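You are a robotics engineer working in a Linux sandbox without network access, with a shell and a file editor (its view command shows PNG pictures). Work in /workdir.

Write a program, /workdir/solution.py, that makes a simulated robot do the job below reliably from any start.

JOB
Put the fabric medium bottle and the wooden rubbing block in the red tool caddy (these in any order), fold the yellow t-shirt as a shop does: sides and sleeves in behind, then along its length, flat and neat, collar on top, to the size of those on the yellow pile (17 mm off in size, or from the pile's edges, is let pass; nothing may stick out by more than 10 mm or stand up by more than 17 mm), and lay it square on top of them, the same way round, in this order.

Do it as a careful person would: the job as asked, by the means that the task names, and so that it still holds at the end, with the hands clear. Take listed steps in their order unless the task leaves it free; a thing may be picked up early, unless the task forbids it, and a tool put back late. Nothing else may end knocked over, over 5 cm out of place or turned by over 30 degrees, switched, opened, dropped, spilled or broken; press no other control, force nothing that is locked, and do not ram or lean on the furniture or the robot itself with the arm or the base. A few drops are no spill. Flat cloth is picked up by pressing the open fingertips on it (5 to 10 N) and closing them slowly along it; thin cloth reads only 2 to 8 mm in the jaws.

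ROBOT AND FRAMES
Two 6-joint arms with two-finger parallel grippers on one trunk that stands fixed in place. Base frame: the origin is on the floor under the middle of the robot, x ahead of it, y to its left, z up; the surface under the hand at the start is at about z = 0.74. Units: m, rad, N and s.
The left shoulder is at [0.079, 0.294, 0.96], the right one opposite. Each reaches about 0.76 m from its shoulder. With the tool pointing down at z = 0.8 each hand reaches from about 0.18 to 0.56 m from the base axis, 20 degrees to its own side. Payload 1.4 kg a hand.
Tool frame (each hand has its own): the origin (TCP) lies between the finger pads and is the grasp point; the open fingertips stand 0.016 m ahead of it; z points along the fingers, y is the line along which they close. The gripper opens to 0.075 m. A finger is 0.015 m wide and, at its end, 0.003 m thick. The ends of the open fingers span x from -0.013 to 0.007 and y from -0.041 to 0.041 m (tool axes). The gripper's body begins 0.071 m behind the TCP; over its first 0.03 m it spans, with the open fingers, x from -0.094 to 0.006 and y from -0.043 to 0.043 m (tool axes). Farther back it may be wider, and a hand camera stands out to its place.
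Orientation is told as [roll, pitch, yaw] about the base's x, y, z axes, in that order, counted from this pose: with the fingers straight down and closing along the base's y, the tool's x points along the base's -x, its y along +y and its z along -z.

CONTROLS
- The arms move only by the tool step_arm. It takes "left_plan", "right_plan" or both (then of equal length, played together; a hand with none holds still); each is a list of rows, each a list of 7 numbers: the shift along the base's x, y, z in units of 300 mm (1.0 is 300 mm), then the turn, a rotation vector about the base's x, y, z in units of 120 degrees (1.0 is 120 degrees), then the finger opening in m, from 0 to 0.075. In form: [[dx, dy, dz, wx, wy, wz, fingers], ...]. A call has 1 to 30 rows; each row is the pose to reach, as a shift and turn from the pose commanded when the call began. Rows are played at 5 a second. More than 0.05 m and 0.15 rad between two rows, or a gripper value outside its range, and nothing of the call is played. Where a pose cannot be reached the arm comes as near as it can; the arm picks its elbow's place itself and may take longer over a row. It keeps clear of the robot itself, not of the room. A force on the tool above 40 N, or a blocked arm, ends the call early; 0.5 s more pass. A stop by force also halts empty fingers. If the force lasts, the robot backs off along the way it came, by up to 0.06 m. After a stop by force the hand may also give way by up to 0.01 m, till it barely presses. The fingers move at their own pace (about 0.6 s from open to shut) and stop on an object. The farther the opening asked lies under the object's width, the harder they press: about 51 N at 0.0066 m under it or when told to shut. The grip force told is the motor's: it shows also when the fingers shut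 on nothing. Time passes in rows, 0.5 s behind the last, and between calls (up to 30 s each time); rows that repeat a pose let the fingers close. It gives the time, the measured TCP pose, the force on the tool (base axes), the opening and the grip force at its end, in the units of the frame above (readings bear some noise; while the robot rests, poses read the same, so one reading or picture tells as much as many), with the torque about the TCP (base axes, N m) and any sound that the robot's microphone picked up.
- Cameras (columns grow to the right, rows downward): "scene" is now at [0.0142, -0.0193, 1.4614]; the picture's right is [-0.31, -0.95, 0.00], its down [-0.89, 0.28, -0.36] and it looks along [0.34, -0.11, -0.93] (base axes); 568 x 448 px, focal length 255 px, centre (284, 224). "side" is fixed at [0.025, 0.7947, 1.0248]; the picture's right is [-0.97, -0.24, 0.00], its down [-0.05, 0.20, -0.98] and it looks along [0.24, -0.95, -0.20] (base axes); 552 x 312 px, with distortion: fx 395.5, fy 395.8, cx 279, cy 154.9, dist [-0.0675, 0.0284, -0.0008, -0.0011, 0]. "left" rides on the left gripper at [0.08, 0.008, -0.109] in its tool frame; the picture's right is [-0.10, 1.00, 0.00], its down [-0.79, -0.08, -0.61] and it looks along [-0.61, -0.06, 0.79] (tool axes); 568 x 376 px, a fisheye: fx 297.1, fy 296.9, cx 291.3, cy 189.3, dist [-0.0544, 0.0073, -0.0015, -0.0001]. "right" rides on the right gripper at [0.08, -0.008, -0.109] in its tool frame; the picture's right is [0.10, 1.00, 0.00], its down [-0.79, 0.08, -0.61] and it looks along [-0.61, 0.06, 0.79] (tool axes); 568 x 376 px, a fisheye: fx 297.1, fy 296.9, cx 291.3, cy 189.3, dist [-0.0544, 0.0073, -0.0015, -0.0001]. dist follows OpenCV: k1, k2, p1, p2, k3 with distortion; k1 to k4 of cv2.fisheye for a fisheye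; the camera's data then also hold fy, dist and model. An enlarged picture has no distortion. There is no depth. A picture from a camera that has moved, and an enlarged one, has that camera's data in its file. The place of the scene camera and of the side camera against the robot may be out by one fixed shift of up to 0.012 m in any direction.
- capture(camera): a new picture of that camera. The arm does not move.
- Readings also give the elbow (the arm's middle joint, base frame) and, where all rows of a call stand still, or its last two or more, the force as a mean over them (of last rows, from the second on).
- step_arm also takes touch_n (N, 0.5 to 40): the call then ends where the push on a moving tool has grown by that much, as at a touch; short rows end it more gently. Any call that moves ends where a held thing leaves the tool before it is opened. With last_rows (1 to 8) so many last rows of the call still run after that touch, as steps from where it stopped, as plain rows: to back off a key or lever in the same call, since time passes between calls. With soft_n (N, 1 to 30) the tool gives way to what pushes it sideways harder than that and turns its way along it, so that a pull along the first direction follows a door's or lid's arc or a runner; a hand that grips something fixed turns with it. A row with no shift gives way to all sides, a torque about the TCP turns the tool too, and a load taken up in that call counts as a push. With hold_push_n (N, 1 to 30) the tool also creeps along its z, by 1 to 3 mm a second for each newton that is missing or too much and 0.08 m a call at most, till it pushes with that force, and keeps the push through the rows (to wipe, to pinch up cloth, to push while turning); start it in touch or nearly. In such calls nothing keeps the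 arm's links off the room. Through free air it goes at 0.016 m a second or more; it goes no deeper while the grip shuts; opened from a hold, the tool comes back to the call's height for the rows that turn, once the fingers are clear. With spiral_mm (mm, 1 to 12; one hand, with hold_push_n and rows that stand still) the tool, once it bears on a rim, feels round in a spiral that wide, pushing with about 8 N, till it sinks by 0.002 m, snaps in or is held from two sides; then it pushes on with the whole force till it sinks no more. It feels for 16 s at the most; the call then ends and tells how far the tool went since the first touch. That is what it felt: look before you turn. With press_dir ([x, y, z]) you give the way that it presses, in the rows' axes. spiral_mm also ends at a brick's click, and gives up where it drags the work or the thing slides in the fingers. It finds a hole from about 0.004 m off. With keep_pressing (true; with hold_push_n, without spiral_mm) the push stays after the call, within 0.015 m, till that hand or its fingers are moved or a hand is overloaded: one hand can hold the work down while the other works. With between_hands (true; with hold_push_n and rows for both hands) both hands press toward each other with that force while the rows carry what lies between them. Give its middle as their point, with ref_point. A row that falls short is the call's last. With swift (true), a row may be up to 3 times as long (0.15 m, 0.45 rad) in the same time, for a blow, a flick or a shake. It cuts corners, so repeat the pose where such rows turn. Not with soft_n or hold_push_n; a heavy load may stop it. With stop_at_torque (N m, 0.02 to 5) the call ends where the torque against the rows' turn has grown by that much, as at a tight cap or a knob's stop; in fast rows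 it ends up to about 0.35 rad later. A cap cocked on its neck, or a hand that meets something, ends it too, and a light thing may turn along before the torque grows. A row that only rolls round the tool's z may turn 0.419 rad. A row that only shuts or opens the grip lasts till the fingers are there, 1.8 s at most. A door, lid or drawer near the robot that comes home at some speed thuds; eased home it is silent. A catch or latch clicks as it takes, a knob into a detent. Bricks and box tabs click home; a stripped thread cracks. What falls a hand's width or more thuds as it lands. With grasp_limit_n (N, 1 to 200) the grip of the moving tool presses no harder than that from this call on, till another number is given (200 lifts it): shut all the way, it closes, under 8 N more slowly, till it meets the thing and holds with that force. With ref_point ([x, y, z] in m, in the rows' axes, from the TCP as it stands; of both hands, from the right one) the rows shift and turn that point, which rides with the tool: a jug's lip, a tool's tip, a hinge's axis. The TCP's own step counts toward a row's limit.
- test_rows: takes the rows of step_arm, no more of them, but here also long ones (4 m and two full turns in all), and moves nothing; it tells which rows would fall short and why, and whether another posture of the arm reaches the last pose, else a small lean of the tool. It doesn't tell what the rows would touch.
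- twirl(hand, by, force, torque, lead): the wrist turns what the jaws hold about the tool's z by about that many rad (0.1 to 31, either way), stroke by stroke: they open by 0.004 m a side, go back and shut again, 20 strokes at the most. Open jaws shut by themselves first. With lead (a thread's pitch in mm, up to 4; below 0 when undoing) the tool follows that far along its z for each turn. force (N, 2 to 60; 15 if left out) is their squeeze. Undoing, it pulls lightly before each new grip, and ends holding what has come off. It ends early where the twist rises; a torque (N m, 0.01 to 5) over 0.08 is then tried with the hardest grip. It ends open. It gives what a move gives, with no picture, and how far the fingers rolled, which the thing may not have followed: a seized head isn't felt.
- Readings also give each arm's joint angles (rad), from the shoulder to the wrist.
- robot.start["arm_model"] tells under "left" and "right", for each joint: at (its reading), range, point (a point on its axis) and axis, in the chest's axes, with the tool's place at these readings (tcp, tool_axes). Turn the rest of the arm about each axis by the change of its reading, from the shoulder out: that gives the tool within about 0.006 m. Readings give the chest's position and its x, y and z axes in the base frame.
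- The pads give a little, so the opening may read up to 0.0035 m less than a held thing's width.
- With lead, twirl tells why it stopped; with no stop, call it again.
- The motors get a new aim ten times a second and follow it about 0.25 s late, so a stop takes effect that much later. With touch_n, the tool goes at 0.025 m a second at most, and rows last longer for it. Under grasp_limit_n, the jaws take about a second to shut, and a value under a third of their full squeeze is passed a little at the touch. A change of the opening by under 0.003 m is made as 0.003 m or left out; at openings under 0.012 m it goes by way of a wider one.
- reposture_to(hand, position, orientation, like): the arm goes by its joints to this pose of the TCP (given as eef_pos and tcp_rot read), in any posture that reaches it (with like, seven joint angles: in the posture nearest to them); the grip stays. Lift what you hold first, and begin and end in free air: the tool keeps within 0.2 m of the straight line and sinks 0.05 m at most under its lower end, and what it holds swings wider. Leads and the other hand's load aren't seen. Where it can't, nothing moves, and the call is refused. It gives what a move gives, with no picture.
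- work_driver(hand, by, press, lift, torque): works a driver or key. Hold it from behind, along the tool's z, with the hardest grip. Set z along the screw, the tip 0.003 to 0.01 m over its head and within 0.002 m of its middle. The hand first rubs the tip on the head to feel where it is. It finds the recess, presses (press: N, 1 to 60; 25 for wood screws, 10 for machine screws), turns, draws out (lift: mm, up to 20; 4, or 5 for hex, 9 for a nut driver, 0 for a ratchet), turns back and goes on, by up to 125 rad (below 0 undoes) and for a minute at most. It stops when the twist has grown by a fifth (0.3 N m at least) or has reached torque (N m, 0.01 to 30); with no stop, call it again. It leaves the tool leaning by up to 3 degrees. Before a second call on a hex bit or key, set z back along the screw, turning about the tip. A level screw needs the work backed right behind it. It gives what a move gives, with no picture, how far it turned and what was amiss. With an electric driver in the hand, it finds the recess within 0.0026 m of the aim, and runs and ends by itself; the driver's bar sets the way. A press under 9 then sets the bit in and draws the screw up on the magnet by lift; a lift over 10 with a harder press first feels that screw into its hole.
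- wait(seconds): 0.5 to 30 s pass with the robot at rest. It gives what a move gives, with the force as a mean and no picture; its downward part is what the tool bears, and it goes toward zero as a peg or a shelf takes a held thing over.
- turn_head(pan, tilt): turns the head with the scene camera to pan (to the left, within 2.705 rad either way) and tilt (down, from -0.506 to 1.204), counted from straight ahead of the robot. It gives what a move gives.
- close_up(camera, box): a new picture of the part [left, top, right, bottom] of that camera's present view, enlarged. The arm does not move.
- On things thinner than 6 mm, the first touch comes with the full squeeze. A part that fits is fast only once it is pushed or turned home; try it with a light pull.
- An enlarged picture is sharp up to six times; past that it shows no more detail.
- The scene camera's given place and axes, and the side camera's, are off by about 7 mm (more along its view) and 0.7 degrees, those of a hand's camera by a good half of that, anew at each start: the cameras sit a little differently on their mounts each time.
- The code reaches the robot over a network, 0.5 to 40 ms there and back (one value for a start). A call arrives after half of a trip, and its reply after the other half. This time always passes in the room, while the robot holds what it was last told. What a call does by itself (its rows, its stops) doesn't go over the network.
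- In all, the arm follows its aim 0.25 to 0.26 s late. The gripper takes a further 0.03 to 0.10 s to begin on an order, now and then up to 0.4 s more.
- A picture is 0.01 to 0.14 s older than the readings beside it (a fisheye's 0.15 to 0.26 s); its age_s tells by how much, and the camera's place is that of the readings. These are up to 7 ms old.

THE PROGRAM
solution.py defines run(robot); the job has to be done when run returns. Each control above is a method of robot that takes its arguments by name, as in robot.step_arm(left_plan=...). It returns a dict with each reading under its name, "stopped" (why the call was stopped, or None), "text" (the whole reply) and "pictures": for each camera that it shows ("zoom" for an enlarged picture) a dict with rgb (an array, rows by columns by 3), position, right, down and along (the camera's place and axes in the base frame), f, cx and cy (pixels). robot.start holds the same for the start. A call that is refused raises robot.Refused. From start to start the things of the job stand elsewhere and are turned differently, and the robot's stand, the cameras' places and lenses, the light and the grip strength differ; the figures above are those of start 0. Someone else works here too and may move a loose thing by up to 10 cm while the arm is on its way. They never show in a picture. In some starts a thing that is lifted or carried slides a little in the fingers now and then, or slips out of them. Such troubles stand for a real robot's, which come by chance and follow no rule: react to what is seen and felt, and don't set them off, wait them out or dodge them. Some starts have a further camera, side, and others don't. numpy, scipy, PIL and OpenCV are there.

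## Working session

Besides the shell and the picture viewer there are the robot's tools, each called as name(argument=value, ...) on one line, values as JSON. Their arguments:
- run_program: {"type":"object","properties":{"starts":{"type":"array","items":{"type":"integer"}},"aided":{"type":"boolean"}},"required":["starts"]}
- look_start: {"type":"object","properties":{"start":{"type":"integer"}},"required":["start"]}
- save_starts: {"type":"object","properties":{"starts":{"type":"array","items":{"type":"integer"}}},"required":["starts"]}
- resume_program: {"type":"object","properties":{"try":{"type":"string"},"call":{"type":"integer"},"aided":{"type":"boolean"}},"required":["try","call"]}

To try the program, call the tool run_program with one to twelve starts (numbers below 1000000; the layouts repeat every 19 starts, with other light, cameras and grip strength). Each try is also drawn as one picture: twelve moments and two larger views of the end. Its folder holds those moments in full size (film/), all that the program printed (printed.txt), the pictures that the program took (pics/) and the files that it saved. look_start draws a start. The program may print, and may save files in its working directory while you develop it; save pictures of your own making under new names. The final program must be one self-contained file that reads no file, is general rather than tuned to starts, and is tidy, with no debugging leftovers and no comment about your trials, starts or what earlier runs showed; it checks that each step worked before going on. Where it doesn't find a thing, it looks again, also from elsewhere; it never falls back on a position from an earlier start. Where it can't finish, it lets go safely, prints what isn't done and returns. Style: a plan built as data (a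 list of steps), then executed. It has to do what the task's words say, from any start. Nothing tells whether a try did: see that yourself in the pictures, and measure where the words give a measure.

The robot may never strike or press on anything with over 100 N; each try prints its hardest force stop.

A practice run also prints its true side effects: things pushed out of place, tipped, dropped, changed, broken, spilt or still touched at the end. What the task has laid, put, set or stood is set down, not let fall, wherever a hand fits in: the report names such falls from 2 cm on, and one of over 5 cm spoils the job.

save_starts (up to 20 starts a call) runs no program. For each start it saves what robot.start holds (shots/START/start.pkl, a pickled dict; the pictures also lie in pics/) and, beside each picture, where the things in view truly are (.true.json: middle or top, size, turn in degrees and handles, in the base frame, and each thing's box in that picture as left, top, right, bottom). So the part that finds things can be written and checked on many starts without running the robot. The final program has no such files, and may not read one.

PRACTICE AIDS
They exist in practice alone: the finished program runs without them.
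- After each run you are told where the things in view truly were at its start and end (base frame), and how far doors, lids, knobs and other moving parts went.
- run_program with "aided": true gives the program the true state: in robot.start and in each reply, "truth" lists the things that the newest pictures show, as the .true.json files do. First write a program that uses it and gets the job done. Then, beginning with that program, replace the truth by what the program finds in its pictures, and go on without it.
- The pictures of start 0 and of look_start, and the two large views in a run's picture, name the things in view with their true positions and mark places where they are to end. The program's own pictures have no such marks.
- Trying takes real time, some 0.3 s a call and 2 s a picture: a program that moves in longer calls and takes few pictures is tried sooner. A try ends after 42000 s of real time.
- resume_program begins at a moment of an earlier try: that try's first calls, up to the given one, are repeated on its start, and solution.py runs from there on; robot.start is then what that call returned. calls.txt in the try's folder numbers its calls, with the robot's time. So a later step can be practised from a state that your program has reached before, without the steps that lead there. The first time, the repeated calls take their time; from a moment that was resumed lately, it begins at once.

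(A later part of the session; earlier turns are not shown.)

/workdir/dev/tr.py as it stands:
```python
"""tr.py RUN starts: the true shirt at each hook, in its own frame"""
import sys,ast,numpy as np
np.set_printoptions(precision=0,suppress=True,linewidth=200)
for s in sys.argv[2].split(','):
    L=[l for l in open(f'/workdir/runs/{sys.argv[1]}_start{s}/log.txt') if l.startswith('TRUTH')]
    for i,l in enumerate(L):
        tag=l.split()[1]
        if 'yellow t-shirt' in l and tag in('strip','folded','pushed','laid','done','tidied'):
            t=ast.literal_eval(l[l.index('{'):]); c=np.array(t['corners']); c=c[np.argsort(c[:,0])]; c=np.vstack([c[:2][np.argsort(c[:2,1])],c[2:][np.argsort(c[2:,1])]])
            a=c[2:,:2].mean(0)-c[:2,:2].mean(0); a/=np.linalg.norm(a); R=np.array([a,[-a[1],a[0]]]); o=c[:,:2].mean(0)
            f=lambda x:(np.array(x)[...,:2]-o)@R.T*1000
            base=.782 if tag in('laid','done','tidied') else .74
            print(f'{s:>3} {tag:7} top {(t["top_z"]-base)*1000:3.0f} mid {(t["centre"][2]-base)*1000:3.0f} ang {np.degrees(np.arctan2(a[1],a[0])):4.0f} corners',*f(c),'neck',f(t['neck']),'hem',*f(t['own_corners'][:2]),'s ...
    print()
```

View /workdir/dev/t.png

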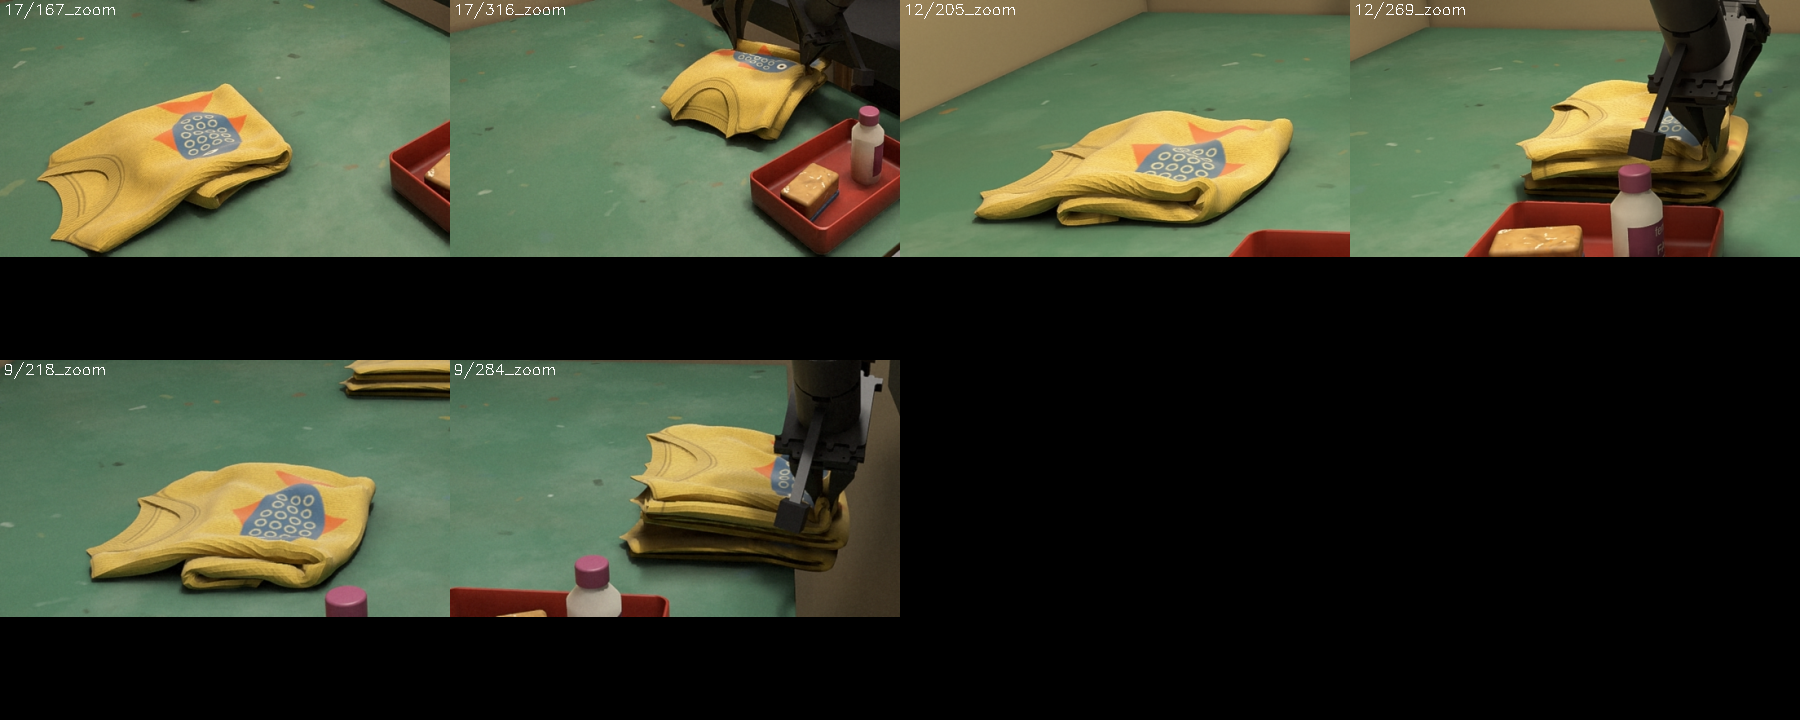

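```bash
cd /workdir; for s in 17 12 9 40; do echo == $s; grep -h "TRUTH over yellow\|TRUTH pushed yellow\|TRUTH over pile " runs/037_start$s/log.txt | sed -e 's/.*own_corners/own/' | cut -c1-200; done; python3 dev/tr.py 036 10,12,28,4,40,7; python3 dev/tr.py 037 9,40,4,14
```

```text
== 17
own': [[0.564, -0.065, 0.741], [0.576, -0.126, 0.741], [0.633, -0.047, 0.747], [0.632, -0.136, 0.758]], 'lies_open': 0.29, 'neck': [0.71, -0.121, 0.742]}
own': [[0.44, -0.041, 0.742], [0.443, -0.111, 0.741], [0.416, -0.034, 0.78], [0.418, -0.119, 0.793]], 'lies_open': 0.24, 'neck': [0.473, -0.098, 0.742]}
TRUTH over pile {'centre': [0.298, -0.099, 0.771], 'yaw': -80.0, 'tilt': 0}
own': [[0.369, -0.024, 0.761], [0.397, -0.094, 0.761], [0.327, -0.035, 0.792], [0.347, -0.118, 0.796]], 'lies_open': 0.26, 'neck': [0.398, -0.081, 0.758]}
TRUTH over pile {'centre': [0.254, -0.117, 0.771], 'yaw': -68.0, 'tilt': 0}
own': [[0.369, -0.023, 0.76], [0.399, -0.093, 0.759], [0.328, -0.036, 0.792], [0.351, -0.119, 0.795]], 'lies_open': 0.25, 'neck': [0.399, -0.08, 0.755]}
TRUTH over pile {'centre': [0.254, -0.117, 0.771], 'yaw': -68.0, 'tilt': 0}
== 12
own': [[0.605, -0.052, 0.742], [0.623, -0.143, 0.741], [0.648, -0.066, 0.754], [0.652, -0.133, 0.76]], 'lies_open': 0.3, 'neck': [0.721, -0.108, 0.742]}
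own': [[0.492, -0.028, 0.768], [0.493, -0.133, 0.78], [0.45, -0.057, 0.788], [0.444, -0.125, 0.794]], 'lies_open': 0.26, 'neck': [0.503, -0.1, 0.762]}
TRUTH over pile {'centre': [0.368, -0.095, 0.771], 'yaw': -92.0, 'tilt': 0}
own': [[0.473, -0.02, 0.785], [0.471, -0.129, 0.791], [0.426, -0.053, 0.787], [0.421, -0.122, 0.794]], 'lies_open': 0.27, 'neck': [0.488, -0.095, 0.777]}
TRUTH over pile {'centre': [0.368, -0.095, 0.771], 'yaw': -92.0, 'tilt': 0}
own': [[0.456, -0.022, 0.79], [0.451, -0.132, 0.792], [0.408, -0.055, 0.787], [0.401, -0.123, 0.794]], 'lies_open': 0.28, 'neck': [0.472, -0.098, 0.785]}
TRUTH over pile {'centre': [0.368, -0.095, 0.771], 'yaw': -92.0, 'tilt': 0}
== 9
own': [[0.575, -0.043, 0.742], [0.581, -0.125, 0.741], [0.659, -0.064, 0.741], [0.642, -0.136, 0.756]], 'lies_open': 0.3, 'neck': [0.717, -0.103, 0.742]}
own': [[0.486, -0.03, 0.772], [0.483, -0.127, 0.778], [0.45, -0.063, 0.787], [0.423, -0.132, 0.796]], 'lies_open': 0.25, 'neck': [0.493, -0.098, 0.77]}
TRUTH over pile {'centre': [0.358, -0.081, 0.771], 'yaw': -91.0, 'tilt': 0}
own': [[0.469, -0.03, 0.788], [0.462, -0.128, 0.791], [0.427, -0.063, 0.787], [0.399, -0.132, 0.796]], 'lies_open': 0.27, 'neck': [0.475, -0.099, 0.787]}
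TRUTH over pile {'centre': [0.358, -0.081, 0.771], 'yaw': -91.0, 'tilt': 0}
own': [[0.44, -0.026, 0.806], [0.438, -0.123, 0.809], [0.402, -0.059, 0.8], [0.372, -0.129, 0.805]], 'lies_open': 0.27, 'neck': [0.449, -0.093, 0.807]}
TRUTH over pile {'centre': [0.353, -0.081, 0.778], 'yaw': -91.0, 'tilt': 7}
== 40
own': [[0.619, -0.112, 0.742], [0.594, -0.232, 0.741], [0.657, -0.163, 0.741], [0.649, -0.179, 0.745]], 'lies_open': 0.32, 'neck': [0.703, -0.171, 0.742]}
own': [[0.62, -0.109, 0.742], [0.61, -0.232, 0.741], [0.662, -0.155, 0.741], [0.656, -0.172, 0.745]], 'lies_open': 0.32, 'neck': [0.711, -0.159, 0.742]}
own': [[0.457, -0.116, 0.788], [0.468, -0.23, 0.764], [0.457, -0.165, 0.787], [0.436, -0.172, 0.794]], 'lies_open': 0.26, 'neck': [0.477, -0.155, 0.765]}
TRUTH over pile {'centre': [0.347, -0.157, 0.771], 'yaw': -87.0, 'tilt': 0}
own': [[0.43, -0.123, 0.789], [0.446, -0.242, 0.787], [0.428, -0.173, 0.788], [0.406, -0.178, 0.792]], 'lies_open': 0.28, 'neck': [0.46, -0.164, 0.782]}
TRUTH over pile {'centre': [0.347, -0.157, 0.771], 'yaw': -87.0, 'tilt': 0}
own': [[0.41, -0.13, 0.789], [0.421, -0.251, 0.786], [0.407, -0.182, 0.788], [0.384, -0.185, 0.793]], 'lies_open': 0.28, 'neck': [0.438, -0.173, 0.783]}
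TRUTH over pile {'centre': [0.347, -0.157, 0.771], 'yaw': -87.0, 'tilt': 0}
 10 strip   top  20 mid   7 ang   -5 corners [-211.  -83.] [-210.   83.] [213. -87.] [207.  87.] neck [217.  -1.] hem [-210.   25.] [-206.  -11.] slv [130.  67.] [140. -60.]
 10 folded  top  39 mid  15 ang   -0 corners [-99. -85.] [-105.   85.] [ 99. -87.] [105.  87.] neck [108.   0.] hem [-45.  36.] [-47.   2.] slv [26. 66.] [ 29. -53.]
 10 pushed  top  38 mid  14 ang    1 corners [-100.  -86.] [-107.   86.] [101. -87.] [106.  87.] neck [109.   0.] hem [-49.  34.] [-49.   2.] slv [27. 67.] [ 31. -51.]
 10 done    top  31 mid  10 ang    3 corners [-101.  -84.] [-107.   84.] [102. -88.] [106.  88.] neck [110.  -2.] hem [85. 25.] [ 93. -24.] slv [47. 61.] [ 33. -55.]


 28 strip   top  29 mid   7 ang   -5 corners [-209.  -83.] [-209.   83.] [219. -79.] [199.  79.] neck [214.  -8.] hem [-209.   49.] [-204.   -0.] slv [129.  76.] [130. -56.]
 28 folded  top  40 mid  14 ang   -7 corners [-106.  -85.] [-105.   85.] [113. -83.] [98. 83.] neck [110. -15.] hem [-28.  38.] [-9.  3.] slv [29. 68.] [ 25. -57.]
 28 pushed  top  39 mid  14 ang   -1 corners [-102.  -85.] [-107.   85.] [109. -87.] [100.  87.] neck [112. -12.] hem [-27.  39.] [-6.  6.] slv [30. 72.] [ 29. -53.]
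 28 done    top  30 mid  11 ang   -5 corners [-105.  -79.] [-101.   79.] [112. -91.] [95. 91.] neck [111.  -5.] hem [90. 35.] [ 95. -25.] slv [40. 60.] [ 32. -54.]

  4 strip   top  22 mid   7 ang   -5 corners [-210.  -86.] [-210.   86.] [215. -84.] [204.  84.] neck [215.  -6.] hem [-211.   21.] [-211.  -25.] slv [124.  68.] [129. -73.]
  4 folded  top  39 mid  12 ang   -9 corners [-97. -83.] [-121.   83.] [112. -84.] [106.  84.] neck [115.  -4.] hem [-57.  37.] [-52.  -8.] slv [26. 66.] [ 29. -68.]
  4 pushed  top  42 mid  13 ang   13 corners [-91. -93.] [-129.   93.] [115. -84.] [106.  84.] neck [117.  -3.] hem [-87.  37.] [-75.  -6.] slv [27. 68.] [ 36. -66.]

 40 strip   top  23 mid   6 ang   -7 corners [-209.  -87.] [-213.   87.] [218. -79.] [204.  79.] neck [215.   1.] hem [-216.   39.] [-206.  -14.] slv [128.  70.] [124. -66.]
 40 folded  top  42 mid  15 ang   -7 corners [-91. -88.] [-104.   88.] [101. -81.] [94. 81.] neck [104.   4.] hem [-76.  22.] [-58. -33.] slv [14. 70.] [ 16. -61.]
 40 pushed  top  43 mid  14 ang    2 corners [-95. -88.] [-107.   88.] [106. -79.] [96. 79.] neck [105.   1.] hem [-81.  21.] [-62. -34.] slv [16. 69.] [ 14. -62.]
 40 done    top  32 mid  10 ang   -4 corners [-90. -88.] [-108.   88.] [ 97. -92.] [102.  92.] neck [99. 28.] hem [101.  36.] [103. -28.] slv [32. 70.] [ 21. -49.]

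  7 strip   top  24 mid   7 ang   -4 corners [-216.  -89.] [-207.   89.] [217. -80.] [206.  80.] neck [214.  -9.] hem [-209.   27.] [-215.  -27.] slv [119.  74.] [132. -65.]
  7 folded  top  37 mid  14 ang   -6 corners [-101.  -82.] [-112.   82.] [105. -83.] [108.  83.] neck [110.  -7.] hem [-54.  22.] [-58. -27.] slv [19. 78.] [ 27. -60.]
  7 pushed  top  35 mid  13 ang    1 corners [-102.  -82.] [-115.   82.] [106. -83.] [111.  83.] neck [114.  -7.] hem [-59.  23.] [-61. -27.] slv [23. 80.] [ 29. -59.]
  7 done    top  31 mid  10 ang    1 corners [-106.  -83.] [-102.   83.] [108. -84.] [101.  84.] neck [107.  -5.] hem [85. 22.] [ 90. -30.] slv [29. 68.] [ 30. -65.]

  9 strip   top  27 mid   7 ang   -4 corners [-210.  -94.] [-207.   94.] [211. -82.] [206.  82.] neck [214.  -6.] hem [-205.   43.] [-209.  -34.] slv [122.  62.] [131. -55.]
  9 folded  top  38 mid  13 ang   -7 corners [-96. -88.] [-97.  88.] [ 101. -106.] [ 92. 106.] neck [112.   1.] hem [-35.  50.] [-22. -34.] slv [50. 34.] [ 39. -40.]
  9 pushed  top  38 mid  13 ang   -5 corners [-95. -88.] [-98.  88.] [  99. -106.] [ 93. 106.] neck [112.   1.] hem [-34.  49.] [-21. -32.] slv [51. 35.] [ 40. -38.]
  9 done    top  33 mid  10 ang   -0 corners [-92. -85.] [-101.   85.] [  93. -111.] [100. 111.] neck [102.   4.] hem [103.  58.] [106. -38.] slv [66. 25.] [ 31. -41.]

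 40 strip   top  26 mid   7 ang   -5 corners [-203.  -99.] [-204.   99.] [203. -93.] [203.  93.] neck [212. -14.] hem [-199.   38.] [-209.  -75.] slv [109.  59.] [138. -44.]
 40 folded  top  39 mid  13 ang  -11 corners [-80. -93.] [-101.   93.] [  86. -123.] [ 95. 123.] neck [115.   3.] hem [26. 53.] [ 11. -69.] slv [68.  6.] [ 62. -10.]
 40 pushed  top  40 mid  13 ang   -6 corners [-79. -93.] [-101.   93.] [  86. -123.] [ 94. 123.] neck [115.   4.] hem [25. 53.] [ 13. -69.] slv [68.  7.] [ 62. -10.]
 40 pushed  top  40 mid  13 ang   -1 corners [-77. -93.] [-104.   93.] [  87. -122.] [ 94. 122.] neck [114.   4.] hem [23. 53.] [ 14. -70.] slv [65.  8.] [60. -9.]
 40 done    top  31 mid  10 ang   -1 corners [-87. -84.] [-98.  84.] [  98. -120.] [ 87. 120.] neck [115.   6.] hem [89. 41.] [106. -78.] slv [ 89. -11.] [ 62. -12.]

  4 strip   top  21 mid   6 ang   -6 corners [-211.  -90.] [-204.   90.] [218. -84.] [198.  84.] neck [214. -13.] hem [-205.   33.] [-208.  -17.] slv [122.  70.] [127. -64.]
  4 folded  top  36 mid  12 ang   -8 corners [-103.  -90.] [-113.   90.] [114. -85.] [101.  85.] neck [111. -14.] hem [-23.  48.] [-6. -1.] slv [25. 64.] [ 30. -56.]
  4 pushed  top  35 mid  12 ang   -3 corners [-100.  -91.] [-115.   91.] [113. -84.] [102.  84.] neck [111. -13.] hem [-25.  50.] [-5.  2.] slv [25. 68.] [ 31. -53.]

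 14 strip   top  23 mid   6 ang   -4 corners [-206.  -97.] [-211.   97.] [212. -89.] [205.  89.] neck [216.  -9.] hem [-211.   44.] [-208.  -38.] slv [130.  66.] [125. -50.]
 14 folded  top  37 mid  14 ang   -0 corners [-98. -88.] [-108.   88.] [104. -92.] [102.  92.] neck [111.  -6.] hem [-55.  13.] [-23. -36.] slv [21. 59.] [ 28. -45.]
 14 pushed  top  36 mid  13 ang   47 corners [-98. -90.] [-110.   90.] [107. -94.] [102.  94.] neck [114.  -5.] hem [-59.  13.] [-23. -38.] slv [22. 60.] [ 31. -44.]
 14 pushed  top  36 mid  13 ang   45 corners [-97. -89.] [-113.   89.] [107. -92.] [103.  92.] neck [114.  -5.] hem [-61.  14.] [-22. -36.] slv [22. 62.] [ 31. -42.]
 14 pushed  top  36 mid  13 ang   44 corners [-98. -90.] [-112.   90.] [107. -92.] [103.  92.] neck [114.  -4.] hem [-61.  14.] [-23. -35.] slv [23. 62.] [ 30. -42.]
```

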